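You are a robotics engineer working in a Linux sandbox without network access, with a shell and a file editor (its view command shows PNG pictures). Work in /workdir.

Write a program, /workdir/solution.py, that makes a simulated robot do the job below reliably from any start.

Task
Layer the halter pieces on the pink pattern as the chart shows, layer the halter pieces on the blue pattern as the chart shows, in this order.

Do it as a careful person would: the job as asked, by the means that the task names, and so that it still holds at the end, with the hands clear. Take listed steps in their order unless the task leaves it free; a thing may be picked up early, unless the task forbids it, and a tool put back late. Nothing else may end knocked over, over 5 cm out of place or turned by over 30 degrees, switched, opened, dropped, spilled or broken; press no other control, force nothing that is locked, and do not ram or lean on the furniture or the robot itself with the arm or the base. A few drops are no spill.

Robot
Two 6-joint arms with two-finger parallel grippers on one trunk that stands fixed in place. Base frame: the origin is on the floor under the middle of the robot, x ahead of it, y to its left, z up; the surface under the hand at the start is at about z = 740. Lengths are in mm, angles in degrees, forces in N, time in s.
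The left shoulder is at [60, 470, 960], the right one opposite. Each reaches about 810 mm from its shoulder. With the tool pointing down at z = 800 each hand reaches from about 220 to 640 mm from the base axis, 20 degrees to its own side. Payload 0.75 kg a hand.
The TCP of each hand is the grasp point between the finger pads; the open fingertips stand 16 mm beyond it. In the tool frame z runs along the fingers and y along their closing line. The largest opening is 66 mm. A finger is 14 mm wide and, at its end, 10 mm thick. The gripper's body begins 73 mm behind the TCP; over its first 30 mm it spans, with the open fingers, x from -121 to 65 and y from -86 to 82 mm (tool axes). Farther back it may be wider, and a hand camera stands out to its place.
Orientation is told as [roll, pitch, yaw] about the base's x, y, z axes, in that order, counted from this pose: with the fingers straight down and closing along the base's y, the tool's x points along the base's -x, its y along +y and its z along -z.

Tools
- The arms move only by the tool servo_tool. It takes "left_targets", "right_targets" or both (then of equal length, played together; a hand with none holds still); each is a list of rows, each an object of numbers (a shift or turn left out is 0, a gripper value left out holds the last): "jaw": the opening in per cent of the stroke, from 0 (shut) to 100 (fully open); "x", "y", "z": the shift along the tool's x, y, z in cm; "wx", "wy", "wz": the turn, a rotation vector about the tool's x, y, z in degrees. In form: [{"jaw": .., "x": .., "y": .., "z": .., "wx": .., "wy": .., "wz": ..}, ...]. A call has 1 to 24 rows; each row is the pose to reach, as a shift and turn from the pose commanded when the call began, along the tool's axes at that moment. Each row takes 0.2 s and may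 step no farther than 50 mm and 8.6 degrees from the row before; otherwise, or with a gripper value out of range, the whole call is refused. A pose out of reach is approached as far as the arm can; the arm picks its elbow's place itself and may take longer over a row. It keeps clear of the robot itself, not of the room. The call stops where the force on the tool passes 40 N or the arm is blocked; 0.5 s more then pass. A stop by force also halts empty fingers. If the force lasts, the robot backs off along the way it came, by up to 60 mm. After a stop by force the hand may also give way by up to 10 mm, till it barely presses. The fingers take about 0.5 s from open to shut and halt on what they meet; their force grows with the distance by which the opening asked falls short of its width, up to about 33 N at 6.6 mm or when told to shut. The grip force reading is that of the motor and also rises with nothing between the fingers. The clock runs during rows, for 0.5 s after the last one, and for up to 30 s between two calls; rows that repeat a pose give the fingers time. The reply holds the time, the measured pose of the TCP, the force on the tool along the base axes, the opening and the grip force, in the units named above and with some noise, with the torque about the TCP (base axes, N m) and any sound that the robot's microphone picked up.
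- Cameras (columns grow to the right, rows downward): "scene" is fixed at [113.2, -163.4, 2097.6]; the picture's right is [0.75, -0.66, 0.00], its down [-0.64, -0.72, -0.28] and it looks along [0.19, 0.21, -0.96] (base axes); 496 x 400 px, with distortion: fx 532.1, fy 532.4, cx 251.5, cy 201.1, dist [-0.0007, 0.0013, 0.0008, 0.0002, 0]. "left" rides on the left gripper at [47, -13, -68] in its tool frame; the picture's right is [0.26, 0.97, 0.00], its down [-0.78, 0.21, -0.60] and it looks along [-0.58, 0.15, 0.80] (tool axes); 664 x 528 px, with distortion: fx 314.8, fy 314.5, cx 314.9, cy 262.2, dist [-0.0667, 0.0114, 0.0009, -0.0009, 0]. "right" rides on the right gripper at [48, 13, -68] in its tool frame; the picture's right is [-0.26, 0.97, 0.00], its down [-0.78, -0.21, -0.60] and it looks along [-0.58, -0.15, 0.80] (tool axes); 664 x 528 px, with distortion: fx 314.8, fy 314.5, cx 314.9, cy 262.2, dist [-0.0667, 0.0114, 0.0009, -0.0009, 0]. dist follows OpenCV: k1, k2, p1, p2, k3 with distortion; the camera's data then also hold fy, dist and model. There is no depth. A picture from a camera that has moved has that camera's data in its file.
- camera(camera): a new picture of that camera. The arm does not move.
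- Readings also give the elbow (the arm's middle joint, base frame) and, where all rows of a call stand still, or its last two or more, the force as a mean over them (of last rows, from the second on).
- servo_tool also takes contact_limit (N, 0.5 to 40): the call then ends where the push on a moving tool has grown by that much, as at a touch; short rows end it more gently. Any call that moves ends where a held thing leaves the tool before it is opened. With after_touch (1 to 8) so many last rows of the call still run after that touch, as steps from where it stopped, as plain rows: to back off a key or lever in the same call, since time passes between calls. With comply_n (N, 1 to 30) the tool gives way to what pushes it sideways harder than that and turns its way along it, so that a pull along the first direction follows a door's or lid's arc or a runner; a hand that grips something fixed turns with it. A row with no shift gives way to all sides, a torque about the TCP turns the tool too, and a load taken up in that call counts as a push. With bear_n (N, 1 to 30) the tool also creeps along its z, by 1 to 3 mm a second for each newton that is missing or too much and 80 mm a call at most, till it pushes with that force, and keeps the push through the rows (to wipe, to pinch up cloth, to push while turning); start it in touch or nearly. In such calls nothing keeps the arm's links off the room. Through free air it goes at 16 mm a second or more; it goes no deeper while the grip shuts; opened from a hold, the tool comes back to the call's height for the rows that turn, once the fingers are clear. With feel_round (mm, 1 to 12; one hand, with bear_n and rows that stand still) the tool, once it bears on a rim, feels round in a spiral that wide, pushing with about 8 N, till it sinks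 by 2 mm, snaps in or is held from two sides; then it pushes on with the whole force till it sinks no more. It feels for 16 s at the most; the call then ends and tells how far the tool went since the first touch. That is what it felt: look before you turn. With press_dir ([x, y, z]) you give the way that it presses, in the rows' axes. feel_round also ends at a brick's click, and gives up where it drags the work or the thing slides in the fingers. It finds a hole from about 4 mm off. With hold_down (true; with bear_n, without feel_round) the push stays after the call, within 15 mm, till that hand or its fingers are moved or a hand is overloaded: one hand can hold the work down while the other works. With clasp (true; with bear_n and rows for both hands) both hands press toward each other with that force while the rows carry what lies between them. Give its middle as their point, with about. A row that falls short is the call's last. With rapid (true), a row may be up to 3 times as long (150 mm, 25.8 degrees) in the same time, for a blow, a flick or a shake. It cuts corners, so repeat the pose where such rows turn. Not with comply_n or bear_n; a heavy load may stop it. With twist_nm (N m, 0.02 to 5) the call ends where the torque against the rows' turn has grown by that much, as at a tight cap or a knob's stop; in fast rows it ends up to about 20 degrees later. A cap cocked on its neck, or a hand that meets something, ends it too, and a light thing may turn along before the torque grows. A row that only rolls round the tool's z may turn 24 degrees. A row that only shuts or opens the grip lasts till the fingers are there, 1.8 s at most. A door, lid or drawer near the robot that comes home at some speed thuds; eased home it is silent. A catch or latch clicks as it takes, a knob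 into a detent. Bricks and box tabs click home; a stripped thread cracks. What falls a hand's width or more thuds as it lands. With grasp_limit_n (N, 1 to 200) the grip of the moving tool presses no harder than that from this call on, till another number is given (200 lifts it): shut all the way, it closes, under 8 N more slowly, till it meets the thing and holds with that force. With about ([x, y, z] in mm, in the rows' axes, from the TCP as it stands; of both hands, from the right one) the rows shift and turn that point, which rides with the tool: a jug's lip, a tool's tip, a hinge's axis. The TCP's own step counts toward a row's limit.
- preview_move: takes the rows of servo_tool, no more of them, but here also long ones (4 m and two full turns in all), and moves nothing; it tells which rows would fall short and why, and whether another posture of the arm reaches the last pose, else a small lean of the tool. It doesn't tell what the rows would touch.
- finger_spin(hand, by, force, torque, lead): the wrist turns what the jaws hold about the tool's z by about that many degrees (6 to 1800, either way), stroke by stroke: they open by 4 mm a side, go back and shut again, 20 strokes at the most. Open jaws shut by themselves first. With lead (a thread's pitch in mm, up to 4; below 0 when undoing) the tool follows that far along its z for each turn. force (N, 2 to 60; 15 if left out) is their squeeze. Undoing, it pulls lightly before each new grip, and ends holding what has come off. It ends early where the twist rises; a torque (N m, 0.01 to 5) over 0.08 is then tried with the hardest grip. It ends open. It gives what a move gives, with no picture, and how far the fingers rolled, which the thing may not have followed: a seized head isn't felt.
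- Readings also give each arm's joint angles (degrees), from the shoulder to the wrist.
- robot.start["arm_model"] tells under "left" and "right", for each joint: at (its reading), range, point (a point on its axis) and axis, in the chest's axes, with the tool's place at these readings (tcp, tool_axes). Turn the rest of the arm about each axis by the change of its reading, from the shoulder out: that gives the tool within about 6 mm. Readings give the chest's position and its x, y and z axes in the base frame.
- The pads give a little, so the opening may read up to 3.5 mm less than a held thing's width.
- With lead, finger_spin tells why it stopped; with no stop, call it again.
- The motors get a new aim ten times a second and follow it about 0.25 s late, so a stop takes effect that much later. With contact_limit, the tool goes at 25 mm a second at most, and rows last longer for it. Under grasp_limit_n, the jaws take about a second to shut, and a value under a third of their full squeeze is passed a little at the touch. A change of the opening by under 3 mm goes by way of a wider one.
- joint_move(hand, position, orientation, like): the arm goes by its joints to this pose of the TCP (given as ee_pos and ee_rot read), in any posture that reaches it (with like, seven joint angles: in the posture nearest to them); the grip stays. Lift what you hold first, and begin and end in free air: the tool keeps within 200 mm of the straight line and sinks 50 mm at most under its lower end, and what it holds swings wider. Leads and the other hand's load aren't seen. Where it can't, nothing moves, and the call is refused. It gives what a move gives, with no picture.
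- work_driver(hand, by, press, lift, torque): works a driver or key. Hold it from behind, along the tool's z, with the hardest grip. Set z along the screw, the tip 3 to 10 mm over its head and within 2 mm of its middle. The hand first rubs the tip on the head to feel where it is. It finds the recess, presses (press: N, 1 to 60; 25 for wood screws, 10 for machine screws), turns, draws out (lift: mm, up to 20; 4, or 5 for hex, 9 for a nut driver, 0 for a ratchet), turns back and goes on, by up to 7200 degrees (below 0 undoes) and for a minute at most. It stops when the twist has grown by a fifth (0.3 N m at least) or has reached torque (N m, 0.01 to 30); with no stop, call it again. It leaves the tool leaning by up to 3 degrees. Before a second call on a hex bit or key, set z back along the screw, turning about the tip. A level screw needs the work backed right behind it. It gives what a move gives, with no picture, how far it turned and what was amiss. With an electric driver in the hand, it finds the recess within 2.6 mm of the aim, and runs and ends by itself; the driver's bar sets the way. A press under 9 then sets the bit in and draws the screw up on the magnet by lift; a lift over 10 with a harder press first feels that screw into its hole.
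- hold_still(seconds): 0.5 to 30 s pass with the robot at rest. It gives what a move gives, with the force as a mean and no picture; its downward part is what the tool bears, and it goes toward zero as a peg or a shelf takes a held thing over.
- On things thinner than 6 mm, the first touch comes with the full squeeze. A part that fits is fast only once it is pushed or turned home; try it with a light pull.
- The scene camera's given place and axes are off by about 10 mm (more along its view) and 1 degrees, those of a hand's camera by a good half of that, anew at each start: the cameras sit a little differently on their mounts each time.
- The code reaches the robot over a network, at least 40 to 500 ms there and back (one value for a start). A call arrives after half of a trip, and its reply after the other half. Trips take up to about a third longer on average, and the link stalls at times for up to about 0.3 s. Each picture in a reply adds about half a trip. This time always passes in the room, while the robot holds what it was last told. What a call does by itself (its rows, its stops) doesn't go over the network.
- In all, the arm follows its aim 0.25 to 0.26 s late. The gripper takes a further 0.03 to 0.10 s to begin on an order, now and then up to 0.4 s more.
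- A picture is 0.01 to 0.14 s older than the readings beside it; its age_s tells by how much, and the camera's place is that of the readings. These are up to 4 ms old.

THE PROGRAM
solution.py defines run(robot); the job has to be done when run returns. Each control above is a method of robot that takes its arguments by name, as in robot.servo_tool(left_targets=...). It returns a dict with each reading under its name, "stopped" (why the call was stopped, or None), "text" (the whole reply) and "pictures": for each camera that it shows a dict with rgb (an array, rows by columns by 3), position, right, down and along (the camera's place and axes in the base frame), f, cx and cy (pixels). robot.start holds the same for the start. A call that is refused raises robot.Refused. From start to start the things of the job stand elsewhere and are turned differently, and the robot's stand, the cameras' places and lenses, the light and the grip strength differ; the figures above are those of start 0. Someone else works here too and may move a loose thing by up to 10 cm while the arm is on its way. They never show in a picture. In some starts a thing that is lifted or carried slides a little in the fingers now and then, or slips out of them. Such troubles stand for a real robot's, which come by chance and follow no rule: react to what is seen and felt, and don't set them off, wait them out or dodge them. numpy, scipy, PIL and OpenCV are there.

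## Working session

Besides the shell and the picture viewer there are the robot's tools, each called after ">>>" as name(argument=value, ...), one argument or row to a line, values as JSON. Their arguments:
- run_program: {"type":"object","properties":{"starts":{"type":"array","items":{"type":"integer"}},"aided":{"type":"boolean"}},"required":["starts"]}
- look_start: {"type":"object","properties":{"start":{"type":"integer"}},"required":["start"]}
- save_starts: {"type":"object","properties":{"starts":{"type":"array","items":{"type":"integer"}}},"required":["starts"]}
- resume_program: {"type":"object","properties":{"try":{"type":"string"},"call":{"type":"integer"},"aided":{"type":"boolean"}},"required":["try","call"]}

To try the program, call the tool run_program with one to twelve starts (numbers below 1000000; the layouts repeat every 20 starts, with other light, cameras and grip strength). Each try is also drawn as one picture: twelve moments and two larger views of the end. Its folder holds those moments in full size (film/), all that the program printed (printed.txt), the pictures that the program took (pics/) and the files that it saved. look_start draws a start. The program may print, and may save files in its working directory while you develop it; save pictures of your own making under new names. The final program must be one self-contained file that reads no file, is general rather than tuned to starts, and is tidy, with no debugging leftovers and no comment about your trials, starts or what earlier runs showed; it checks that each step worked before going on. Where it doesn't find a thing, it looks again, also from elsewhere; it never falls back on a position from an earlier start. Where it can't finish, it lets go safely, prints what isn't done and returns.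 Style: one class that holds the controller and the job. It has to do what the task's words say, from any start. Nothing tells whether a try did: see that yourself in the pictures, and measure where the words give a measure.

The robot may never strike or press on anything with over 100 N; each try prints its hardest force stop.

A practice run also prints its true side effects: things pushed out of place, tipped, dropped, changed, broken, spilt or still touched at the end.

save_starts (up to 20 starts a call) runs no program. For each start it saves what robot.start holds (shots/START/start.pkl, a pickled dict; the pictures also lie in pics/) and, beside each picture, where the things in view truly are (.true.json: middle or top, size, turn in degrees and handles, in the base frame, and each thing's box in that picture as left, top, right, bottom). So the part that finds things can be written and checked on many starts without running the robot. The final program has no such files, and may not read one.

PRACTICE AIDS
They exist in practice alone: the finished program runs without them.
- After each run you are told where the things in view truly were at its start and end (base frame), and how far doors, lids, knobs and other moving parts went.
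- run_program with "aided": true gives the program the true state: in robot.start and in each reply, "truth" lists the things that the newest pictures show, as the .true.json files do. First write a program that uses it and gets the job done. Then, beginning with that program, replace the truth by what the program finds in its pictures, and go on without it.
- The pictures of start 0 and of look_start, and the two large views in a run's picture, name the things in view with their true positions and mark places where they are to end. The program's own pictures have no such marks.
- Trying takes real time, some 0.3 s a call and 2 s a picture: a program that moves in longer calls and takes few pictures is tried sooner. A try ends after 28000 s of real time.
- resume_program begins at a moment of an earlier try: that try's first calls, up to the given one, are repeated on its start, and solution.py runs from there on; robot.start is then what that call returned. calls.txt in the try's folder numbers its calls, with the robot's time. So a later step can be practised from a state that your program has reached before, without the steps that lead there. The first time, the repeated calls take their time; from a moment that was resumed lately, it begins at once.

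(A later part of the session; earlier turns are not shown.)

View /workdir/start0/pics/000_scene.png

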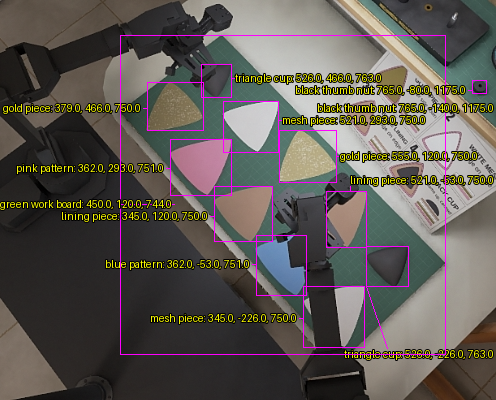

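```bash
cd /workdir; cat dev/e10.py; cat dev/sim/cloth.py; cat dev/sim/lib.py; cat dev/mont.py dev/crop.py; ls runs/014_start4 runs/017_start4 | head -120; cat shots/4/pics/*scene*.true.json | head -c 3500
```

```text
import re
def standmap(s):
    arm = s.arms['left']; tcp, axes = arm.command
    def row(p, R):
        v = np.r_[axes.T @ (p - tcp)/10, np.degrees(rotvec(axes.T @ R))]; return dict(zip(("x", "y", "z", "wx", "wy", "wz"), v.tolist()))
    first = True
    for y in (0, 150, 300, 366, 466):
        for yaw, tilt in ((0, 0), (0, 15), (0, 30), (0, 40), (0, -15), (0, -30), (-30, 0), (30, 0), (-90, 0), (90, 0)):
            if yaw and y not in (150, 366): continue
            out = []
            for z in (750, 790, 830, 870, 910):
                R = tool_axes(D(yaw), D(tilt)); x0 = 340 if tilt < 0 or yaw else 250; step = 8 if tilt < 0 or yaw else 6; xs = x0 - step*np.arange(24)
                t = s.robot.preview_move(left_targets=[row(np.array([x, y, z]) - 16*R[:, 2], R) for x in xs])['text']
                if first and 'short' in t: print(t); first = False
                m = re.search(r'row (\d+): ([^;]*); short by ([\d.]+)', t)
                out.append(f"{xs[int(m[1])-1]}+{float(m[3]):.0f}{'' if 'body' in m[2] else m[2][-9:]}" if m else f'<{xs[-1]}')
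            print('y', y, 'yaw', yaw, 'tilt', tilt, out)
def cups(s, n):
    for arm, k, pat in ((s.arms['left'], 0, 'pink'), (s.arms['right'], 1, 'blue')):
        t = s.T('cup', k); c = np.array(t['centre'][:2]); h = arm.name; R = tool_axes(0); P = np.array(s.T(pat)['centre'][:2])
        s.calib(arm, P + [60, 60*arm.side])
        s.move(arm, raised(c + [10, 0], 880), R, jaw=STROKE, rest=2); v = s.look(arm); s.save(v.picture, h, 'cup'); pickle.dump((v.picture, v.place, v.axes, t), open(f'cup{k}.pkl', 'wb'))
        pp, _ = s.locate(arm, pat, P, 753); off = pp[:2] - P
        st = {1: (8, 20), 3: (14, 28)}[n][k]; g = c + off + [64 - st, 0]
        s.move(arm, raised(g, 810), R, jaw=66, rest=0); z = s.land(arm, g, R, 749); s.snap(h, f'cupland{st}', ['cup'])
        s.grip(arm, [0], grasp_limit_n=10); s.grip(arm, [0], grasp_limit_n=10); s.show(arm, 'shut'); s.snap(h, 'cupshut', ['cup'])
        s.move(arm, raised(g, z+20), R, step=6); s.move(arm, raised(g, z+110), R, step=15, rest=2); s.show(arm, 'up'); s.snap(h, 'cupup', ['cup'])
        s.move(arm, raised(g, z+40), R, step=15, rest=1);  s.snap(h, 'cuplow', ['cup']); s.move(arm, raised(g, z+5), R, step=6, rest=1); s.snap(h, 'cupdown', ['cup'])
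        s.grip(arm, [60]); s.move(arm, raised(g, z+50), step=15, rest=0); s.move(arm, raised(c + [10, 0], 880), R, jaw=STROKE, rest=2); s.snap(h, 'cupdone', ['cup'])
        s.move(arm, [330, 400*arm.side, 930], R)
def stack(s, n):
    for arm, pat, ks in ((s.arms['left'], 'pink', (0, 0, 0)), (s.arms['right'], 'blue', (1, 1, 1))):
        h = arm.name; P = np.array(s.T(pat)['centre'][:2]); s.calib(arm, P + [60, 60*arm.side]); x = np.array([1.0, 0])
        pp, _ = s.locate(arm, pat, P, 753); s.off = pp[:2] - P; b = pp[:2] - [75, 0]; var = (n + ks[0]) % 2
        for name, k in zip(('gold', 'mesh', 'lining'), ks):
            near = np.array(s.T(name, k)['centre'][:2]); pose, tz = s.locate(arm, name, near, 751); u = turned([1, 0], pose[2])
            t0 = s.reach_tilt(arm, raised(placed([70, 0], pose), 750)); R = tool_axes(0, t0); print(name, 'tilt', np.degrees(t0), 'var', var)
            ok, g, z = s.straddle(arm, pose, 6, R)
            if not ok: s.grip(arm, [50]); s.move(arm, raised(g, 850)); break
            def way(pts):
                return [(raised(p, z + dz), tool_axes(0, s.reach_tilt(arm, raised(p, z + dz), 0, D(t)))) for p, dz, t in pts]
            d0 = np.degrees(t0)
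            s.curve(arm, way([(g - u*25, 45, d0), (g - u*70, 100, d0), (g - u*80, 150, d0)]), step=15, rest=0); z += 4
            if name == 'gold':
                T = (20, 35)[var]; x0 = -30
                s.curve(arm, way([(b + x*10, 160, T)]), step=25, rest=0); s.curve(arm, way([(b + x*x0, 145, T)]), rest=2); s.snap(h, 'goldhang', [name]); s.show(arm, 'hang')
                for i, (dx, dz, t) in enumerate(((x0, 105, T), (x0 + 10, 85, T), (x0 + 45, 65, T), (55, 45, T*0.6), (80, 30, T*0.6))):
                    s.curve(arm, way([(b + x*dx, dz, t)]), rest=1); s.snap(h, f'g{i}', [name]); s.show(arm, f'g{i}')
                s.grip(arm, [50]); s.curve(arm, way([(b + x*110, 70, 0)]), step=15, rest=0)
            else:
                s.curve(arm, way([(b + x*20, 150, 0)]), step=25, rest=0); s.curve(arm, way([(b + x*5, 125, 0)]), rest=2); s.snap(h, name + 'hang', [name]); s.show(arm, 'hang')
                for i, (dx, dz) in enumerate((((12, 100), (60, 72), (100, 42), (128, 18), (144, 4)), ((15, 100), (65, 85), (108, 55), (133, 25), (144, 6)))[var]):
                    s.curve(arm, way([(b + x*dx, dz, 0)]), rest=1); s.snap(h, f'{name[0]}{i}', ['piece']); s.show(arm, f'{i}')
                s.grip(arm, [40]); s.curve(arm, way([(b + x*150, 50, 0)]), step=15, rest=0)
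            p2, tz = s.locate(arm, name, P - [17, 0], 755, name + 'done'); print('RESULT', name, p2[:2] - pp[:2], round(np.degrees(wrap(p2[2])), 1), tz)
        s.move(arm, [330, 400*arm.side, 930], tool_axes(0))
def experiment(robot):
    s = X(Spy(robot)); n = start_number(robot); print('start', n)
    if n in (1, 3): cups(s, n)
    else: stack(s, n)
import numpy as np, sys, cv2
sys.path.insert(0,'/workdir/dev')
from core import OUTLINE, rim, rotation
from scipy.spatial import Delaunay
from scipy import sparse
F=np.float32
def mesh(h=11.0, seed=0):
    rng=np.random.default_rng(seed); n=len(OUTLINE); ci=[0,11,n-11,n]; O=np.vstack([OUTLINE,OUTLINE[:1]]); B=[]
    for a,b in zip(ci[:-1],ci[1:]):
        P=O[a:b+1]; r=np.r_[0,np.cumsum(np.linalg.norm(np.diff(P,axis=0),axis=1))]; t=np.linspace(0,r[-1],int(round(r[-1]/(h*0.85)))+1)[:-1]
        B.append(np.c_[np.interp(t,r,P[:,0]),np.interp(t,r,P[:,1])])
    B=np.vstack(B); I=np.array([[(i+0.5*(j%2))*h,j*h*0.866] for i in range(-12,12) for j in range(-12,12)])
    a=rng.uniform(0,np.pi); I=(I+rng.uniform(0,h,2))@np.array([[np.cos(a),np.sin(a)],[-np.sin(a),np.cos(a)]])
    I=np.array([p for p in I if cv2.pointPolygonTest(OUTLINE.astype(F),tuple(map(float,p)),True)>0.55*h])
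    V=np.vstack([B,I])
    for k in range(8):
        T=Delaunay(V).simplices; A=area(V,T); T=T[np.abs(A)>3]
        E=np.unique(np.sort(np.vstack([T[:,[0,1]],T[:,[1,2]],T[:,[2,0]]]),1),axis=0)
        if k<7:
            S=np.zeros_like(V); c=np.zeros(len(V))
            for p,q in (E.T,E.T[::-1]): np.add.at(S,p,V[q]); np.add.at(c,p,1)
            V[len(B):]=(S/c[:,None])[len(B):]
    T=np.where((area(V,T)>0)[:,None],T,T[:,::-1])
    return V,T,E,len(B)
def area(V,T):
    a,b=V[T[:,1]]-V[T[:,0]],V[T[:,2]]-V[T[:,0]]; return (a[:,0]*b[:,1]-a[:,1]*b[:,0])/2
def bending(V,T,tip):
    d={}; K=np.zeros((len(V),)*2); A=area(V,T)
    for t,tri in enumerate(T):
        for i in range(3): d.setdefault(tuple(sorted((tri[i],tri[(i+1)%3]))),[]).append((t,tri[(i+2)%3]))
    def cot(a,b): return a@b/abs(a[0]*b[1]-a[1]*b[0])
    for (i,j),o in d.items():
        if len(o)<2: continue
        (t0,k),(t1,l)=o; e0=V[j]-V[i]
        c01,c02,c03,c04=cot(e0,V[k]-V[i]),cot(e0,V[l]-V[i]),cot(-e0,V[k]-V[j]),cot(-e0,V[l]-V[j])
        v=np.array([c03+c04,c01+c02,-c01-c03,-c02-c04]); ix=[i,j,k,l]; K[np.ix_(ix,ix)]+=np.outer(v,v)/(A[t0]+A[t1])*(1+tip*np.exp(-(np.linalg.norm((V[i]+V[j])/2-[75,0])/28)**2))
    return K
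G=9810.
class Cloth:
    """x: (n, 3, batch). Lb: bending length; apex +x."""
    def __init__(s,Lb,mu,h=11.0,seed=0,air=1.5,c=9000.,dt=5e-4,tip=3):
        s.V,s.T,s.E,s.nb=mesh(h,seed); n=len(s.V); s.Lb=np.asarray(Lb,float); s.B=len(s.Lb); s.mu=np.broadcast_to(mu,s.B).astype(F); s.dt=dt; s.air=air
        m=area(s.V,s.T).sum()/n
        s.K=sparse.csr_matrix((bending(s.V,s.T,tip)/m).astype(F)); s.kb=(G*s.Lb**3).astype(F)
        ne=len(s.E); s.D=sparse.csr_matrix((np.r_[np.ones(ne),-np.ones(ne)].astype(F),(np.r_[np.arange(ne),np.arange(ne)],s.E.T.ravel()))); s.Dt=s.D.T.tocsr()
        s.L=np.linalg.norm(s.D@s.V,axis=1).astype(F)[:,None]; s.ks=F(c*c/m)
        s.x=np.zeros((n,3,s.B),F); s.x[:,:2]=s.V[:,:,None]; s.v=s.x*0; s.held=np.zeros((n,s.B),bool); s.prev=None
        s.corners=[int(np.argmin(np.linalg.norm(s.V-p,axis=1))) for p in ([-63,73],[-63,-73],[-75,0],[75,0])]; s.floor=None
    def step(s):
        n=len(s.V); X=s.x.reshape(n,-1); e=(s.D@X).reshape(-1,3,s.B); l=np.sqrt((e*e).sum(1))
        if s.prev is None: s.prev=l
        f=s.ks*((l-s.L)+F(0.25)*(l-s.prev))/l; s.prev=l
        a=(s.Dt@(e*f[:,None]).reshape(len(e),-1)).reshape(n,3,-1)+(s.K@(X+F(1e-4)*s.v.reshape(n,-1))).reshape(n,3,-1)*s.kb
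        v=s.v; v*=F(1-s.air*s.dt); v-=a*F(s.dt); v[:,2]-=F(G*s.dt)
        j=np.maximum(-(s.x[:,2]/F(s.dt)+v[:,2]),0); v[:,2]+=j
        t=np.sqrt(v[:,0]**2+v[:,1]**2)+F(1e-6); k=np.maximum(1-s.mu*j/t,0); v[:,0]*=k; v[:,1]*=k
        s.x+=v*F(s.dt)
    def pinch(s,at,yaw,tilt,half=7.0,fold=55):
        """at (B,2); yaw, tilt (B,) in degrees"""
        s.pose=np.c_[at,np.zeros(s.B),yaw,tilt,np.zeros(s.B)].astype(float); R=axes(s.pose); N=int(0.5/s.dt)
        def local(): return np.einsum('nib,bij->njb',s.x-s.pose[:,:3].T,R)
        p=local(); s.x[:,2]+=(1.5*np.exp(-(p[:,0]**2+p[:,1]**2)/150)).astype(F); pad=(np.abs(p[:,0])<8)&(np.abs(p[:,1])<30)
        for i in range(N+300):
            w=max(2.0,22*(1-i/N))/2; s.step(); p=local(); d=(np.clip(p[:,1],-w,w)-p[:,1])*pad
            if i<N*0.6: s.v[:,2]+=(F(6*G*s.dt)*np.exp(-(p[:,1]**2)/30-np.maximum(np.abs(p[:,0])-10,0)**2/50)).astype(F)
            dd=(d[:,None]*R[:,:,1].T).astype(F); s.x+=dd; s.v+=dd/F(s.dt)*F(0.5); s.v*=F(0.995)
        s.held=pad; s.hi=np.nonzero(pad); s.loc=local()[s.hi[0],:,s.hi[1]]; s.aim=s.pose.copy(); s.mid=s.pose.copy()
    def go(s,pose,T):
        """pose: x y z yaw tilt roll; straight in T seconds, followed with a lag"""
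        pose=np.broadcast_to(pose,(s.B,6)); a0=s.aim.copy(); sub=20; N=max(1,int(round(T/s.dt/sub)))
        for i in range(N):
            s.aim=a0+(pose-a0)*(i+1)/N; k=s.dt*sub/0.07; s.mid+=(s.aim-s.mid)*k; s.pose=s.pose+(s.mid-s.pose)*k
            if s.hi is None:
                for _ in range(sub): s.step()
                continue
            tgt=(np.einsum('kij,kj->ki',axes(s.pose)[s.hi[1]],s.loc)+s.pose[s.hi[1],:3]).astype(F); cur=s.x[s.hi[0],:,s.hi[1]]; vel=(tgt-cur)/F(sub*s.dt)
            for q in range(sub):
                s.step(); s.x[s.hi[0],:,s.hi[1]]=cur+vel*F((q+1)*s.dt); s.v[s.hi[0],:,s.hi[1]]=vel
    def path(s,pts,speed=50):
        for p in pts:
            p=np.broadcast_to(p,(s.B,6)); d=np.abs(p-s.aim); s.go(p,max(np.linalg.norm(d[:,:3],axis=1).max()/speed,d[:,3:].max()/35,0.02))
    def wait(s,T): s.go(s.aim.copy(),T)
    def release(s): s.hi=None
    def w(s): return np.linalg.norm(s.x[s.corners[0]]-s.x[s.corners[1]],axis=0)
    def twist(s): d=s.x[s.corners[0]]-s.x[s.corners[1]]; return np.degrees(np.arctan2(-d[0],d[1]))
    def hang(s):
        c=s.x.mean(0)-s.pose[:,:3].T; b=(s.x[s.corners[0]]+s.x[s.corners[1]])/2-s.pose[:,:3].T
        return [f"w{w:.0f}/c{c[0,i]:+.0f},{c[2,i]:.0f}/b{b[0,i]:+.0f},{b[2,i]:.0f}/t{t:+.0f}" for i,(w,t) in enumerate(zip(s.w(),s.twist()))]
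    def draw(s,i,size=200,scale=0.95,view=(35,25),centre=None):
        a,e=np.radians(view); r=np.array([np.cos(a),np.sin(a),0]); f=np.array([-np.sin(a)*np.cos(e),np.cos(a)*np.cos(e),-np.sin(e)]); u=np.cross(r,f)
        x=s.x[:,:,i].astype(float); c=x.mean(0) if centre is None else centre; im=np.full((size,size,3),255,np.uint8)
        def P(p): return np.int32(np.c_[(p-c)@r,-(p-c)@u]*scale+size/2)
        sh=x*[1,1,0]
        for t in s.T: cv2.fillConvexPoly(im,P(sh[t]),(225,225,225))
        nrm=np.cross(x[s.T[:,1]]-x[s.T[:,0]],x[s.T[:,2]]-x[s.T[:,0]]); nrm/=np.linalg.norm(nrm,axis=1)[:,None]
        for k in np.argsort(-(x[s.T].mean(1)@f)):
            d=nrm[k]@f; cv2.fillConvexPoly(im,P(x[s.T[k]]),(np.array((90,160,230) if d<0 else (220,130,90))*(0.45+0.55*abs(d))).tolist())
        return im
def axes(pose):
    a=np.radians(pose[:,3:]); z=np.zeros(len(a))
    return rotation(np.c_[z,z,a[:,0]])@rotation(np.c_[z,a[:,1],z])@rotation(np.c_[a[:,2],z,z])
def sheet(ims,cols,out='/workdir/tmp/a.png'):
    ims=list(ims)
    while len(ims)%cols: ims.append(ims[0]*0)
    cv2.imwrite(out,np.vstack([np.hstack(ims[i:i+cols]) for i in range(0,len(ims),cols)]))
def P(x,z,y=0,yaw=0,tilt=0,roll=0): return np.stack(np.broadcast_arrays(x,y,z,yaw,tilt,roll),-1).astype(float)
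from cloth import *
import copy, time
from multiprocessing import Pool
def fresh(seed,B=24,Lb=(15.5,19.5),st=(4,9),cock=0,yaw=0,mu=(0.7,1.1),side=0.8,fold=55,c=9000,dt=4e-4,tip=3):
    rng=np.random.default_rng(seed); c=Cloth(np.linspace(*Lb,B),rng.uniform(*mu,B),seed=seed,dt=dt,c=c,tip=tip); c.g=75-rng.uniform(*st,B)
    c.pinch(np.c_[c.g,rng.normal(0,side,B)],rng.normal(0,2,B)+yaw,np.zeros(B)-cock,fold=fold); return c
def lift(c,**k): c.path([P(c.g,18,**k),P(c.g-30,45,**k),P(c.g-70,95,**k),P(c.g-80,150,**k)],70); c.wait(0.8)
def flat(c):
    """largest shortfall of the base's width and height of the wide part"""
    wide=c.V[:,0]<0; return (c.w()>139)&(c.x[wide,2].max(0)<12)
END=((104,0,46,0,0),(130,0,20,0,0),(144,0,5,0,0))
def play(c,pts,d=1,speed=50,frames=None,show=()):
    p=[P(a*d,z,y,yw,t,*r) for a,y,z,t,yw,*r in pts]; first=p[0].copy(); first[...,2]=150; c.path([first,p[0]],100); c.wait(0.4)
    for q in p:
        c.path([q],speed)
        if frames is not None: frames.append([c.draw(i,150,0.75) for i in show])
    c.wait(0.5)
    if frames is not None: frames.append([c.draw(i,150,0.75,(35,60)) for i in show])
import pickle, os
def take(c,ix):
    d=copy.copy(c); ix=np.asarray(ix); d.B=len(ix)
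    for k in ('Lb','mu','kb','g','pose','aim','mid'): setattr(d,k,getattr(c,k)[ix].copy())
    full=np.zeros(c.x.shape); full[c.hi[0],:,c.hi[1]]=c.loc
    for k in ('x','v','held','prev'): setattr(d,k,np.ascontiguousarray(getattr(c,k)[...,ix]))
    d.hi=np.nonzero(d.held); d.loc=full[...,ix][d.hi[0],:,d.hi[1]]; return d
def pool(seed):
    f=f'hang{seed}.pkl'
    if not os.path.exists(f):
        c=fresh(seed,32,Lb=(15,19),tip=1); lift(c); m=c.x.mean(0)-c.pose[:,:3].T
        ok=np.nonzero((m[0]<-17)&(np.abs(c.twist())<42)&(c.w()>72)&(c.w()<122))[0]; ok=ok[np.argsort(c.w()[ok])]; ok=ok[np.linspace(0,len(ok)-1,min(14,len(ok))).astype(int)] if len(ok) else [0]
        pickle.dump(take(c,ok),open(f,'wb'))
    return pickle.load(open(f,'rb'))
def trial(a):
    k,(speed,pts),seed=a; c=pool(seed); play(c,pts,-1 if k[0]=='F' else 1,speed); return ''.join('*' if f else '.' for f in flat(c))
def compare(S,seeds=(0,1)):
    with Pool(2) as p:
        p.map(pool,seeds); R=p.map(trial,[(k,v,s) for k,v in S.items() for s in seeds],1)
    for i,k in enumerate(S): r=' '.join(R[i*len(seeds):(i+1)*len(seeds)]); print(f'{k:10s}',r,r.count('*'))
def run2(a):
    k,f,seed=a; c=pool(seed); r=globals()['S2'][k](c); return ''.join('*' if x else '.' for x in (flat(c) if r is None else r))
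def compare2(S,seeds=(0,3)):
    globals()['S2']=S
    with Pool(2) as p: R=p.map(run2,[(k,0,s) for k in S for s in seeds],1)
    for i,k in enumerate(S): r=' '.join(R[i*len(seeds):(i+1)*len(seeds)]); print(f'{k:12s}',r,r.count('*'),flush=True)
def base(c): return ((c.x[c.corners[0]]+c.x[c.corners[1]])/2)[0]
import sys,cv2,numpy as np,glob,os
# usage: mont.py out cols scale files...
out,cols,scale=sys.argv[1],int(sys.argv[2]),float(sys.argv[3])
ims=[]
for f in sys.argv[4:]:
    a=cv2.imread(f)
    if 'left' in os.path.basename(f) or 'right' in os.path.basename(f): a=cv2.rotate(a,cv2.ROTATE_180)
    a=cv2.resize(a,(int(664*scale),int(528*scale)),interpolation=cv2.INTER_AREA if scale<1 else cv2.INTER_CUBIC)
    cv2.putText(a,os.path.basename(f)[:-4],(4,16),0,0.5,(0,255,255),1)
    ims.append(a)
while len(ims)%cols: ims.append(np.zeros_like(ims[0]))
cv2.imwrite(out,np.vstack([np.hstack(ims[i:i+cols]) for i in range(0,len(ims),cols)]))
import sys,cv2,numpy as np,os
# crop.py out cols scale x0 y0 x1 y1 files   (crop after rotating)
out,cols,scale=sys.argv[1],int(sys.argv[2]),float(sys.argv[3]); x0,y0,x1,y1=map(int,sys.argv[4:8]); ims=[]
for f in sys.argv[8:]:
    a=cv2.imread(f)
    if 'left' in os.path.basename(f) or 'right' in os.path.basename(f): a=cv2.rotate(a,cv2.ROTATE_180)
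    a=cv2.resize(a[y0:y1,x0:x1],None,fx=scale,fy=scale,interpolation=cv2.INTER_AREA if scale<1 else cv2.INTER_CUBIC)
    a=(255*(a/255.)**0.8).astype(np.uint8)
    cv2.putText(a,f.split('/')[-2][4:].replace('start','s')+' '+os.path.basename(f)[2:-4],(4,14),0,0.45,(0,255,255),1); ims.append(a)
while len(ims)%cols: ims.append(np.zeros_like(ims[0]))
cv2.imwrite(out,np.vstack([np.hstack(ims[i:i+cols]) for i in range(0,len(ims),cols)]))
runs/014_start4:
calls.txt
film
film.png
log.txt
pics
printed.txt
solution.py
x_00_goldhang_left.png
x_01_g0_left.png
x_02_g1_left.png
x_03_g2_left.png
x_04_g3_left.png
x_05_g4_left.png
x_06_golddone_left.png
x_07_meshhang_left.png
x_08_m0_left.png
x_09_m1_left.png
x_10_m2_left.png
x_11_m3_left.png
x_12_m4_left.png
x_13_meshdone_left.png
x_14_lininghang_left.png
x_15_l0_left.png
x_16_l1_left.png
x_17_l2_left.png
x_18_l3_left.png
x_19_l4_left.png
x_20_liningdone_left.png
x_21_goldhang_right.png
x_22_g0_right.png
x_23_g1_right.png
x_24_g2_right.png
x_25_g3_right.png
x_26_g4_right.png
x_27_golddone_right.png
x_28_meshhang_right.png
x_29_m0_right.png
x_30_m1_right.png
x_31_m2_right.png
x_32_m3_right.png
x_33_m4_right.png
x_34_meshdone_right.png
x_35_lininghang_right.png
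x_36_l0_right.png
x_37_l1_right.png
x_38_l2_right.png
x_39_l3_right.png
x_40_l4_right.png
x_41_liningdone_right.png

runs/017_start4:
calls.txt
film
film.png
log.txt
pics
printed.txt
solution.py
x_00_hangU4_right.png
x_01_endU4_right.png
x_02_hangU8_right.png
x_03_endU8_right.png
x_04_hangU5_right.png
x_05_endU5_right.png
x_06_hangU7_right.png
x_07_endU7_right.png
x_08_hangU2_right.png
x_09_endU2_right.png
x_10_hangF1_right.png
x_11_endF1_right.png
x_12_hangU1_right.png
x_13_endU1_right.png
x_14_hangU6_right.png
x_15_endU6_right.png
x_16_hangU3_right.png
x_17_endU3_right.png
x_18_hangU8_right.png
x_19_endU8_right.png
x_20_hangU3_right.png
x_21_endU3_right.png
x_22_hangU7_right.png
x_23_endU7_right.png
x_24_hangU4_right.png
x_25_endU4_right.png
x_26_hangU1_right.png
x_27_endU1_right.png
x_28_hangF1_right.png
x_29_endF1_right.png
x_30_hangU6_right.png
x_31_endU6_right.png
x_32_hangU5_right.png
x_33_endU5_right.png
x_34_hangU2_right.png
x_35_endU2_right.png
x_36_hangF1_right.png
x_37_endF1_right.png
x_38_hangU2_right.png
x_39_endU2_right.png
x_40_hangU3_right.png
x_41_endU3_right.png
x_42_hangU1_right.png
x_43_endU1_right.png
x_44_hangU8_right.png
x_45_endU8_right.png
x_46_hangU7_right.png
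x_47_endU7_right.png
x_48_hangU5_right.png
x_49_endU5_right.png
x_50_hangU4_right.png
x_51_endU4_right.png
x_52_hangU6_right.png
x_53_endU6_right.png
{"time_s": 0.0, "things": [{"name": "gold piece", "centre": [330.0, 316.0, 750.0], "corners": [[376.0, 243.0, 750.0], [379.0, 382.0, 750.0], [349.0, 383.0, 750.0], [238.0, 316.0, 750.0]], "top_z": 750.0, "box": [139, 94, 189, 135]}, {"name": "gold piece", "centre": [505.0, -30.0, 750.0], "corners": [[525.0, -97.0, 750.0], [555.0, -97.0, 750.0], [551.0, 42.0, 750.0], [413.0, -30.0, 750.0]], "top_z": 750.0, "box": [273, 139, 321, 184]}, {"name": "mesh piece", "centre": [471.0, 143.0, 750.0], "corners": [[425.0, 70.0, 750.0], [563.0, 143.0, 750.0], [451.0, 210.0, 750.0], [422.0, 209.0, 750.0]], "top_z": 750.0, "box": [213, 111, 267, 158]}, {"name": "mesh piece", "centre": [294.0, -376.0, 750.0], "corners": [[275.0, -443.0, 750.0], [386.0, -376.0, 750.0], [248.0, -303.0, 750.0], [245.0, -443.0, 750.0]], "top_z": 750.0, "box": [300, 293, 346, 356]}, {"name": "lining piece", "centre": [295.0, -30.0, 750.0], "corners": [[275.0, -97.0, 750.0], [387.0, -30.0, 750.0], [249.0, 43.0, 750.0], [245.0, -97.0, 750.0]], "top_z": 750.0, "box": [201, 193, 256, 246]}, {"name": "lining piece", "centre": [470.0, -203.0, 750.0], "corners": [[451.0, -270.0, 750.0], [562.0, -203.0, 750.0], [425.0, -130.0, 750.0], [421.0, -270.0, 750.0]], "top_z": 750.0, "box": [295, 200, 349, 254]}, {"name": "triangle cup", "centre": [476.0, 316.0, 763.0], "corners": [[458.0, 267.0, 751.0], [540.0, 316.0, 751.0], [444.0, 367.0, 751.0], [441.0, 270.0, 751.0]], "top_z": 777.0, "box": [193, 74, 224, 102]}, {"name": "triangle cup", "centre": [476.0, -376.0, 763.0], "corners": [[443.0, -427.0, 751.0], [540.0, -376.0, 751.0], [457.0, -328.0, 751.0], [441.0, -330.0, 751.0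]], "top_z": 777.0, "box": [348, 255, 390, 295]}, {"name": "pink pattern", "centre": [312.0, 143.0, 751.0], "size": [156.0, 160.0, 4.0], "yaw": -90.0, "tilt": 0, "foot_top_z": [749.0, 753.0], "box": [161, 145, 220, 199]}, {"name": "blue pattern", "centre": [312.0, -203.0, 751.0], "size": [156.0, 160.0, 4.0], "yaw": -90.0, "tilt": 0, "foot_top_z": [749.0, 753.0], "box": [239, 239, 302, 292]}, {"name": "green work board", "centre": [400.0, -30.0, 744.0], "size": [880.0, 370.0, 9.0], "yaw": -90.0, "tilt": 0, "foot_top_z": [740.0, 749.0], "box": [115, 64, 426, 372]}, {"name": "black thumb nut", "centre": [715.0, -230.0, 1175.0], "size": [25.0, 24.0, 12.0], "yaw": -90.0, "tilt": 0, "foot_top_z": [1169.0, 1181.0], "box": [478, 79, 495, 95]}]}
```

```bash
cd /workdir; python3 dev/mont.py tmp/a.png 4 0.55 runs/014_start4/x_0[0-9]*.png runs/014_start4/x_1[0-5]*.png; python3 dev/mont.py tmp/b.png 4 0.55 runs/017_start4/x_0[0-9]*.png runs/017_start4/x_1[0-5]*.png
```

```text
(no output)
```

View /workdir/tmp/a.png

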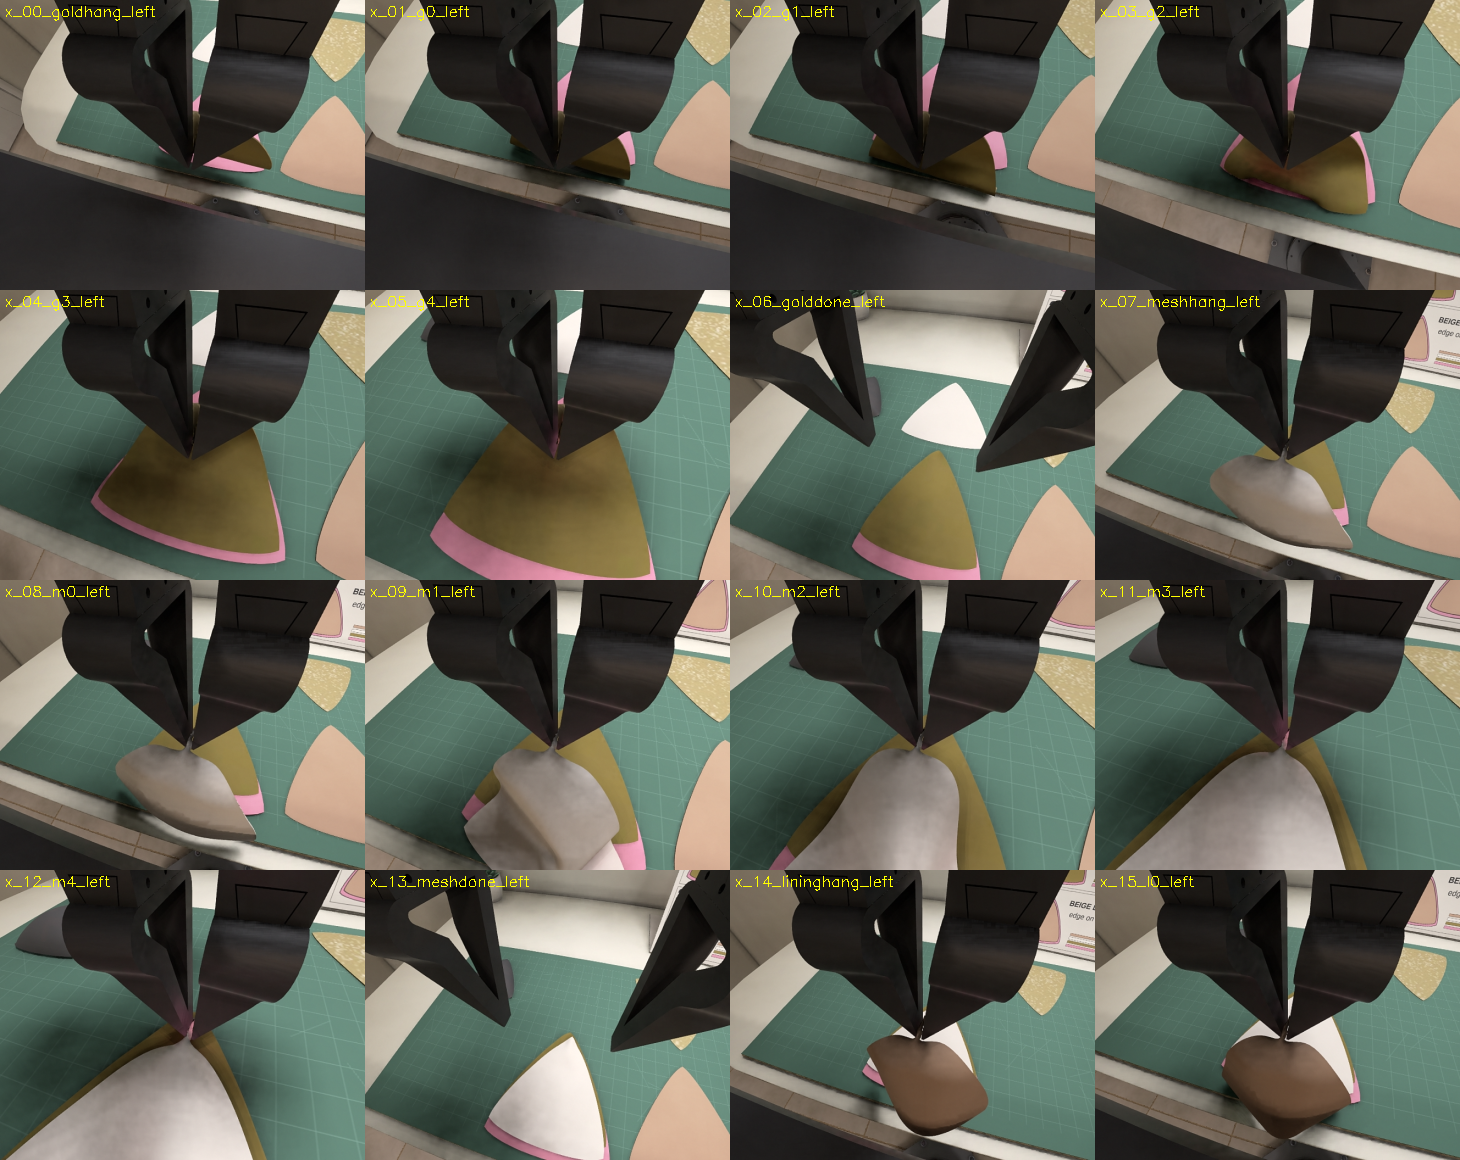

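View /workdir/tmp/b.png

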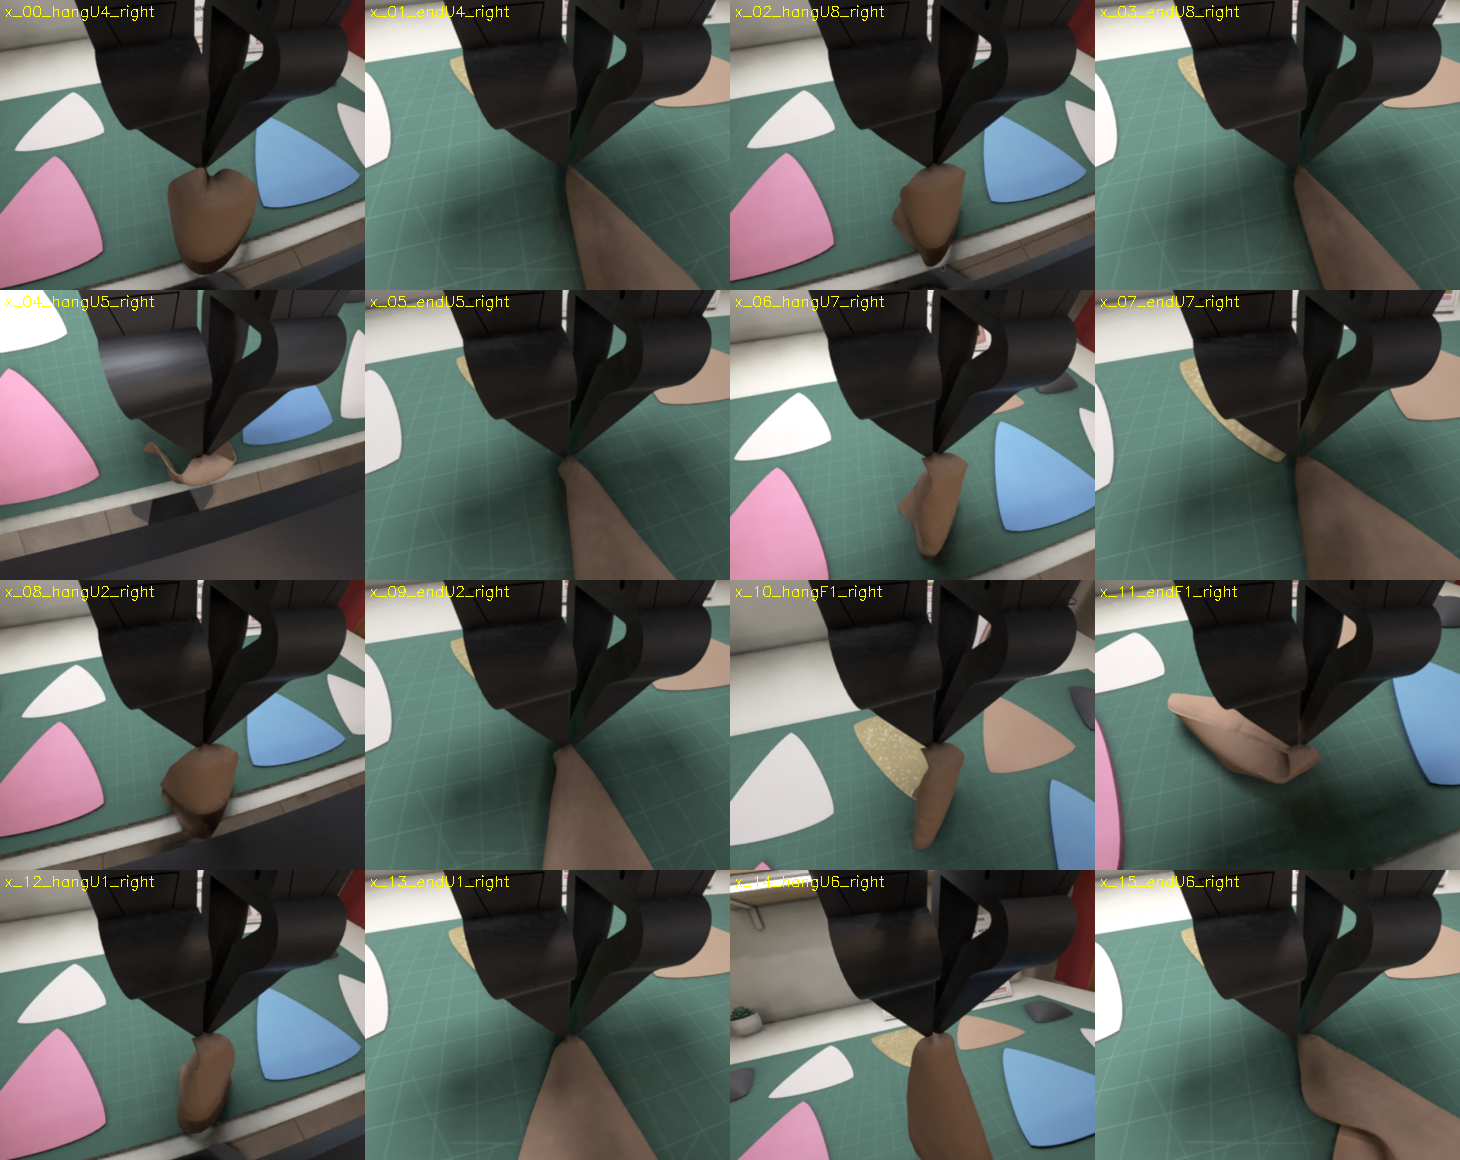

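```bash
cd /workdir; for f in e5 e6 e7; do echo "== $f"; cat dev/$f.py | cut -c1-260; done | head -130
```

```text
== e5
def run(robot):
    s = X(Spy(robot)); L, Rr = s.arms['left'], s.arms['right']
    pk = np.array(s.T('pink')['centre'][:2])
    s.calib(L, pk + [60, 60])
    s.move(Rr, [pk[0]+10, pk[1]-200, 850], tool_axes(D(85), D(-55)), rest=1)
    s.move(L, [pk[0]+10, pk[1], 900], tool_axes(0, D(8)), rest=2); v = s.look(L)
    pat, miss = s.fit_outline(v, OUTLINE*PATTERN_SCALE, [*pk, 0], 753, spans=(20,10,5,2.5,1.5,1.5)); print('pattern', pat); s.off = pat[:2]-pk
    near, z = np.array(s.T('gold')['centre'][:2]), 751
    tests = [(36, 8), (40, 15), (36, 0), (45, 8)]
    k = variant(robot, 4); tests = tests[k:] + tests[:k]
    pose, top = s.locate(L, 'gold', near, z)
    for w, tail in tests:
        print('== test', w, tail)
        u = turned([1, 0], pose[2]); g = placed([75 - tail - w/2, 0], pose); R = tool_axes(wrap(pose[2], np.pi) - D(90))
        if not s.pinch(L, g, R, w, z):
            s.move(L, raised(g, z+30), jaw=w); pose, top = s.locate(L, 'gold', near, z, 'missed'); continue
        s.snap('left', 'pinched', ['gold'])
        length = 150 - tail - w
        s.path(L, [raised(g - u*15, z+40), raised(g - u*length*0.9, z+length), raised(g - u*length, z+length+35)], R, rest=1); s.show(L, 'hung')
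        a = 0.0 if abs(wrap(pose[2])) > 1.5 else np.pi
        target = np.r_[pat[:2], a]; u2 = turned([1, 0], a); R = tool_axes(-D(90)); z = 755
        end = placed([75 - tail - w, 0], target); far = placed([-75, 0], target)
        s.move(L, raised(far, z+length+35), R, step=25, rest=3)
        s.snap('right', 'hang', ['gold']); s.snap('left', 'hang')
        s.path(L, [raised(far, z+length), raised(far + u2*length*0.5, z+length*0.7)], R, step=8, rest=1)
        s.snap('right', 'half', ['gold'])
        s.path(L, [raised(end - u2*15, z+25), raised(end, z+5)], R, step=8, rest=1); s.show(L, 'down')
        s.snap('left', 'down', ['gold'])
        s.grip(L, [10, 30, 60]); s.move(L, raised(end, z+50)); near = pat[:2]
        pose, top = s.locate(L, 'gold', near, z, 'done')
        if top > 760: break
== e6
def run(robot):
    s = X(Spy(robot)); L, Rr = s.arms['left'], s.arms['right']
    rng = np.random.default_rng(int(robot.start['pictures']['left']['rgb'].sum()))
    pk = np.array(s.T('pink')['centre'][:2]); bl = np.array(s.T('blue')['centre'][:2])
    s.calib(L, pk + [60, 60]); s.calib(Rr, bl + [60, -60])
    s.move(Rr, [bl[0]+10, bl[1], 900], tool_axes(0, D(8)), rest=2); v = s.look(Rr)
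    pat, miss = s.fit_outline(v, OUTLINE*PATTERN_SCALE, [*bl, 0], 753, spans=(20,10,5,2.5,1.5,1.5)); s.off = pat[:2]-bl
    def take(arm, name, k, corner, out, tests):
        near = np.array(s.T(name, k)['centre'][:2])
        for w, tail, F in tests:
            pose, top = s.locate(arm, name, near - [30*(near[0] > 450), 0], 751)
            if top > 752: return None
            c = placed(CORNERS[corner], pose); u = unit(c - placed(WEIGHT_CENTRE, pose)) if out is None else np.array(out)
            g = c - unit(c - placed(WEIGHT_CENTRE, pose))*(tail + w/2); yaw = wrap(np.arctan2(u[1], u[0]) - D(90) + arm.side*D(45), np.pi) - arm.side*D(45)
            print('== pinch', name, k, 'w', w, 'tail', tail, 'F', F)
            ok, z = s.pinch(arm, g, tool_axes(yaw), w, 751, F)
            if ok: return pose, g, u, tool_axes(yaw), w, tail, z
            s.move(arm, raised(g, z+30), jaw=w)
    def small():
        return [(int(rng.choice([24, 28, 32])), int(rng.choice([-3, 2, 8])), int(rng.choice([3, 8]))), (34, 6, 6), (42, 12, 6)]
    def release(arm, d, z, sweep):
        p, R = s.aimed(arm); d = raised(d, 0)
        if sweep:
            s.follow(arm, [(p + d*k, R) for k in (3, 7, 12, 18, 26, 34, 42, 50)], jaw=[5, 10, 16, 24, 30, 30, 30, 30], rest=1)
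        else: s.grip(arm, [12])
        s.move(arm, s.aimed(arm)[0] + [0, 0, 50], step=15)
    # gold1: direct peel toward -y
    r = take(L, 'gold', 0, 2, [0.0, 1.0], small()[1:] if rng.random() < 0.5 else small())
    if r:
        pose, g, u, R, w, tail, z = r; H = int(rng.choice([25, 40, 60])); sweep = rng.random() < 0.5; print('== peel H', H, 'sweep', sweep)
        s.path(L, [raised(g - u*25, z+H*0.8), raised(g - u*60, z+H), raised(g - u*130, z+H)], R, step=8); s.snap('left', 'peel1', ['gold'])
        s.path(L, [raised(g - u*230, z+H), raised(g - u*275, z+14)], R, step=8); s.show(L, 'down'); s.snap('left', 'peel2', ['gold'])
        release(L, -u, z, sweep); s.locate(L, 'gold', pk + [0, 20], 753, 'peeled')
    s.move(L, [330, 400, 930], tool_axes(0))
    def hang_lay(arm, name, r, target, z1, flip):
        pose, g, u, R, w, tail, z = r; length = 150 - tail - w
        s.path(arm, [raised(g - u*15, z+40), raised(g - u*length*0.8, z+length), raised(g - u*length*0.9, z+length+35)], R, rest=0)
        u2 = turned([1, 0], target[2]); end = placed([75 - tail - w + 5*flip, 0], target); far = placed([-75 - 15*flip, 0], target)
        s.move(arm, raised(far, z1+length+35), R, step=25, rest=3); s.show(arm, 'hung'); s.snap(arm.name, name+'hang', [name])
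        s.path(arm, [raised(far, z1+length), raised(far + u2*length*0.6, z1+length*0.7), raised(end - u2*15, z1+30), raised(end, z1+(12 if flip else 3))], R, step=8, rest=1); s.show(arm, 'down')
        sweep = flip and rng.random() < 0.5; print('== lay flip', flip, 'sweep', sweep, 'target', target[:2])
        if flip: s.snap(arm.name, name+'down', [name])
        release(arm, u2, z1, sweep); s.locate(arm, name, target[:2] - [30*(target[0] > 450), 0], z1, name+'done')
    r = take(Rr, 'gold', 1, 0, None, small())
    if r: hang_lay(Rr, 'gold', r, pat, 755, True)
    for name, k in (('lining', 0), ('mesh', 1)):
        r = take(Rr, name, k, 0, None, small())
        if r: hang_lay(Rr, name, r, np.r_[r[0][:2] + [10, 0], 0], 751, False)
== e7
def experiment(robot):
    s = X(Spy(robot)); L, Rr = s.arms['left'], s.arms['right']
    rng = np.random.default_rng(int(robot.start['pictures']['left']['rgb'].sum()))
    pk = np.array(s.T('pink')['centre'][:2]); bl = np.array(s.T('blue')['centre'][:2])
    s.calib(L, pk + [60, 60]); s.calib(Rr, bl + [60, -60])
    def top(arm, name, near):
        s.snap(arm.name, 'after')
        t = [x for x in s.robot.truth if name in x['name'] and np.linalg.norm(np.array(x['centre'][:2]) - near) < 80]
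        return t[0]['top_z'] if t else 0
    for arm, name, k in ((L, 'gold', 0), (Rr, 'mesh', 1), (Rr, 'lining', 1), (Rr, 'lining', 0)):
        near = np.array(s.T(name, k)['centre'][:2]); R = tool_axes(-arm.side*D(90)); h = arm.name
        pose, tz = s.locate(arm, name, near - [30*(near[0] > 450), 0], 751)
        u = turned([1, 0], pose[2]); v = turned([0, 1], pose[2]); c = placed(CORNERS[0], pose)
        s.move(arm, raised(c - u*15 + v*40, 800), R, jaw=30, rest=0)
        mat = s.sink(arm, c - u*15 + v*40, R, 749, 740, 1)
        s.move(arm, raised(c - u*15 + v*40, 765), rest=0)
        cl = s.sink(arm, c - u*45, R, 749, 740, 1); print('LEVEL', name, round(mat, 1), round(cl - mat, 1))
        s.move(arm, raised(c - u*45, 780), rest=1)
        for n in range(4):
            w = int(rng.choice([28, 34, 40])); tail = int(rng.choice([-4, 6, 14])); hh = rng.choice([-1, 0.3, 0.8, 1.3]); to = rng.choice([0, 1.0])
            g = c - u*(tail + w/2)
            s.move(arm, raised(g, 780), R, jaw=w, rest=0)
            z = s.sink(arm, g, R, mat, mat + hh if hh > 0 else 740, 1 if hh > 0 else 2)
            s.grip(arm, [to]); 
            if s.state[h+'_opening'] > 5: s.grip(arm, [to])
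            o1 = s.state[h+'_opening']
            st = s.move(arm, raised(g - u*4, mat+22), step=6, rest=1); o2 = s.state[h+'_opening'], s.state[h+'_grasp_force']
            s.snap(h, f'{name}{n}'); t1 = [x['top_z'] for x in s.robot.truth if name in x['name'] and np.linalg.norm(np.array(x['centre'][:2]) - near) < 80]
            s.move(arm, raised(g, mat+6), step=6, rest=0); s.grip(arm, [45]); s.move(arm, raised(g, mat+45), step=10, rest=1)
            t2 = top(arm, name, near)
            print('TEST', name, 'w', w, 'tail', tail, 'h', hh, round(z - mat, 1), 'to', to, '|', o1, o2, 'up', t1, 'after', t2, 'STOP' if st else '')
            if t2 > 753: break
            t = [x for x in s.robot.truth if name in x['name'] and np.linalg.norm(np.array(x['centre'][:2]) - near) < 80][0]
            cs = np.array(t['corners'])[:, :2]; c2 = cs[np.argmax(cs @ u)]; ce = np.array(t['centre'][:2])
            if np.linalg.norm(c2 - ce) < 88: print('TIPLOST'); break
            if n == 0: off = c - placed([92, 0], np.r_[near, pose[2]])
            c = c2 + off
        if t2 > 775 and arm is Rr: break
        s.move(arm, s.aimed(arm)[0] + [0, 0, 80], rest=0)
```

```bash
cd /workdir; for d in runs/00[5-9]* runs/01[01]*; do echo $d $(ls $d/x_*.png 2>/dev/null | wc -l) $(wc -l < $d/printed.txt) $(cat $d/log.txt 2>/dev/null | wc -l); done; cat dev/tab.py; python3 dev/tab.py 017 | cut -c1-230
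```

```text
runs/005_start2 30 73 0
runs/006_start2 30 58 0
runs/007_start2 17 50 0
runs/008_start2 6 13 0
runs/008_start22 9 28 0
runs/008_start42 6 13 0
runs/008_start7 9 28 0
runs/009_start1 3 19 12
runs/009_start3 3 19 12
runs/009_start4 3 19 12
runs/009_start5 3 19 12
runs/009_start6 3 19 12
runs/009_start8 3 19 12
runs/010_start1 14 0 31
runs/010_start3 6 0 20
runs/010_start4 10 0 28
runs/010_start5 8 0 22
runs/010_start6 4 0 13
runs/011_start1 16 0 44
runs/011_start3 16 0 44
runs/011_start4 16 0 44
import glob,sys,collections,re
rows=collections.OrderedDict(); vs=set()
for f in sorted(glob.glob(f'runs/{sys.argv[1]}_start*/log.txt')):
    n=re.search(r'start(\d+)',f)[1]
    for l in open(f):
        if l.startswith('R '):
            p=l.split(None,5); r=eval(p[5]); vs.add(p[3])
            rows.setdefault((p[1][:4]+p[2],n),{})[p[3]]=(p[4][1:],r)
        if 'Error' in l or 'GiveUp' in l or 'LOST' in l: print(n,l.strip()[:100])
vs=sorted(vs); print(' '*9+''.join(f'{v:>13s}' for v in vs))
for k in sorted(rows):
    print(f'{k[0]} {k[1]:>3s}'+''.join((f"{rows[k][v][0]:>5s}>{rows[k][v][1]['w']:3d}z{rows[k][v][1]['z']:<2d}"+('*' if rows[k][v][1]['w']>=135 and rows[k][v][1]['z']<(9 if v[0]=='F' else 5) else ' ') if v in rows[k] and rows[k][v][1] else ' '*13) for v in vs))
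                    F1           U1           U2           U3           U4           U5           U6           U7           U8
gold1  10   74> 89z14    81> 72z17    78> 67z10    73> 69z8     77> 55z8     83> 81z7     85> 55z11    76>131z8     78> 81z7  
gold1   4   86> 85z9     87> 95z6     91> 93z8     89>104z6     93> 90z6     46> 91z9     83> 95z6     89>107z6     76>115z7  
gold1   5  128>143z8 *   76> 67z10   132>142z5     92> 50z23    83> 75z8     83> 77z17    81> 41z24    81>145z4 *   88> 83z9  
gold1   6   89>143z7 *   95>107z7     85>115z10    89> 94z10    93>133z6    117>136z9    137>114z18    97>144z4 *   98>130z6  
gold1   8   90>142z7 *  103>102z15    96> 75z16    94> 60z20    93>123z7     88> 56z20    73> 65z12    93>106z9     97>128z6  
gold1   9  101>144z8 *   97>126z6     97>109z6     99>127z5     93>135z5    109>135z5    100>137z6     97>143z4 *   93>140z5  
lini0  10  106>145z9     89> 79z8    113>144z5     97>102z6    132>126z5     95> 82z13    85> 94z9    110>141z5    108>124z6  
lini0   4   81> 97z13    79> 95z5     86> 71z7    107>140z2 *   89> 88z22    83> 71z12    89>105z9     82> 81z18    82> 63z22 
lini0   5   88> 94z14    88> 95z6    102> 94z4    100> 83z5    102> 94z8     93> 87z11    95> 96z9     96> 87z9     89> 82z6  
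lini0   6  110>145z9     91>143z4 *  103>116z14   143>114z11   112>143z5    108>144z4 *   98>114z12   107>117z5    133>136z5  
lini0   8  132>144z8 *   78> 79z10   104>104z8    133> 34z24   108>108z6     91> 95z9     73> 78z6    100>140z5    122>104z11 
lini0   9   78>135z12   114>106z13    95> 60z17    87> 53z11    97> 84z8     88> 58z21    80> 92z7     85> 71z9     86> 96z6  
lini1  10   77> 85z20   107> 70z20   111>140z2 *  119>143z2 *   99>124z4     95>143z2 *  108>144z1 *   83>122z5    119>143z2 *
lini1   5  111>107z12    87>102z17   101>135z4 *   94>101z18    87>124z6    122>114z19    82> 88z11   119> 86z19    77>136z5  
lini1   6   91>109z12    90>124z6    138>145z3 *   86>123z5    142>144z4 *   75> 80z9     86> 66z7    122>143z5     87>114z6  
lini1   8  144>145z4 *  135>144z2 *  142>144z2 *  137>145z2 *  127>141z2 *  122>145z2 *  132>143z2 *  126>135z9    118>144z2 *
lini1   9   82> 89z11    85> 81z10    92> 69z10    80> 65z13    83> 70z11    84> 80z5    108> 80z16    89> 85z9     79> 80z5  
mesh1  10  138>145z7 *  115>104z5    142>145z3 *   98> 93z6     97>103z5    139>144z3 *  126>114z13   135>145z4 *  118>123z12 
mesh1   4  142>145z7 *  146>144z3 *  145>145z3 *  144>145z3 *  135>144z5    141>143z4 *  126>144z4 *  145>145z3 *  146>145z3 *
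mesh1   5  145>145z5 *  145>145z3 *  145>145z3 *  136> 67z9     80> 89z11    72> 63z13   145>146z3 *  141>144z4 *   87> 97z11 
mesh1   6  114> 58z15   110>143z4 *   96>145z3 *   95>144z4 *  105>141z4 *  102> 96z6    111>145z3 *  105>144z4 *  116>145z3 *
mesh1   8  134>144z7 *  144>144z3 *  141>145z2 *  142>145z3 *  143>144z4 *  131>144z3 *  145>144z5    144>145z3 *  144>145z3 *
mesh1   9  144>145z6 *  135>145z4 *  141>145z3 *  130>144z3 *  133>145z3 *  130>144z3 *  129>145z3 *  131>145z3 *  145>145z3 *
```

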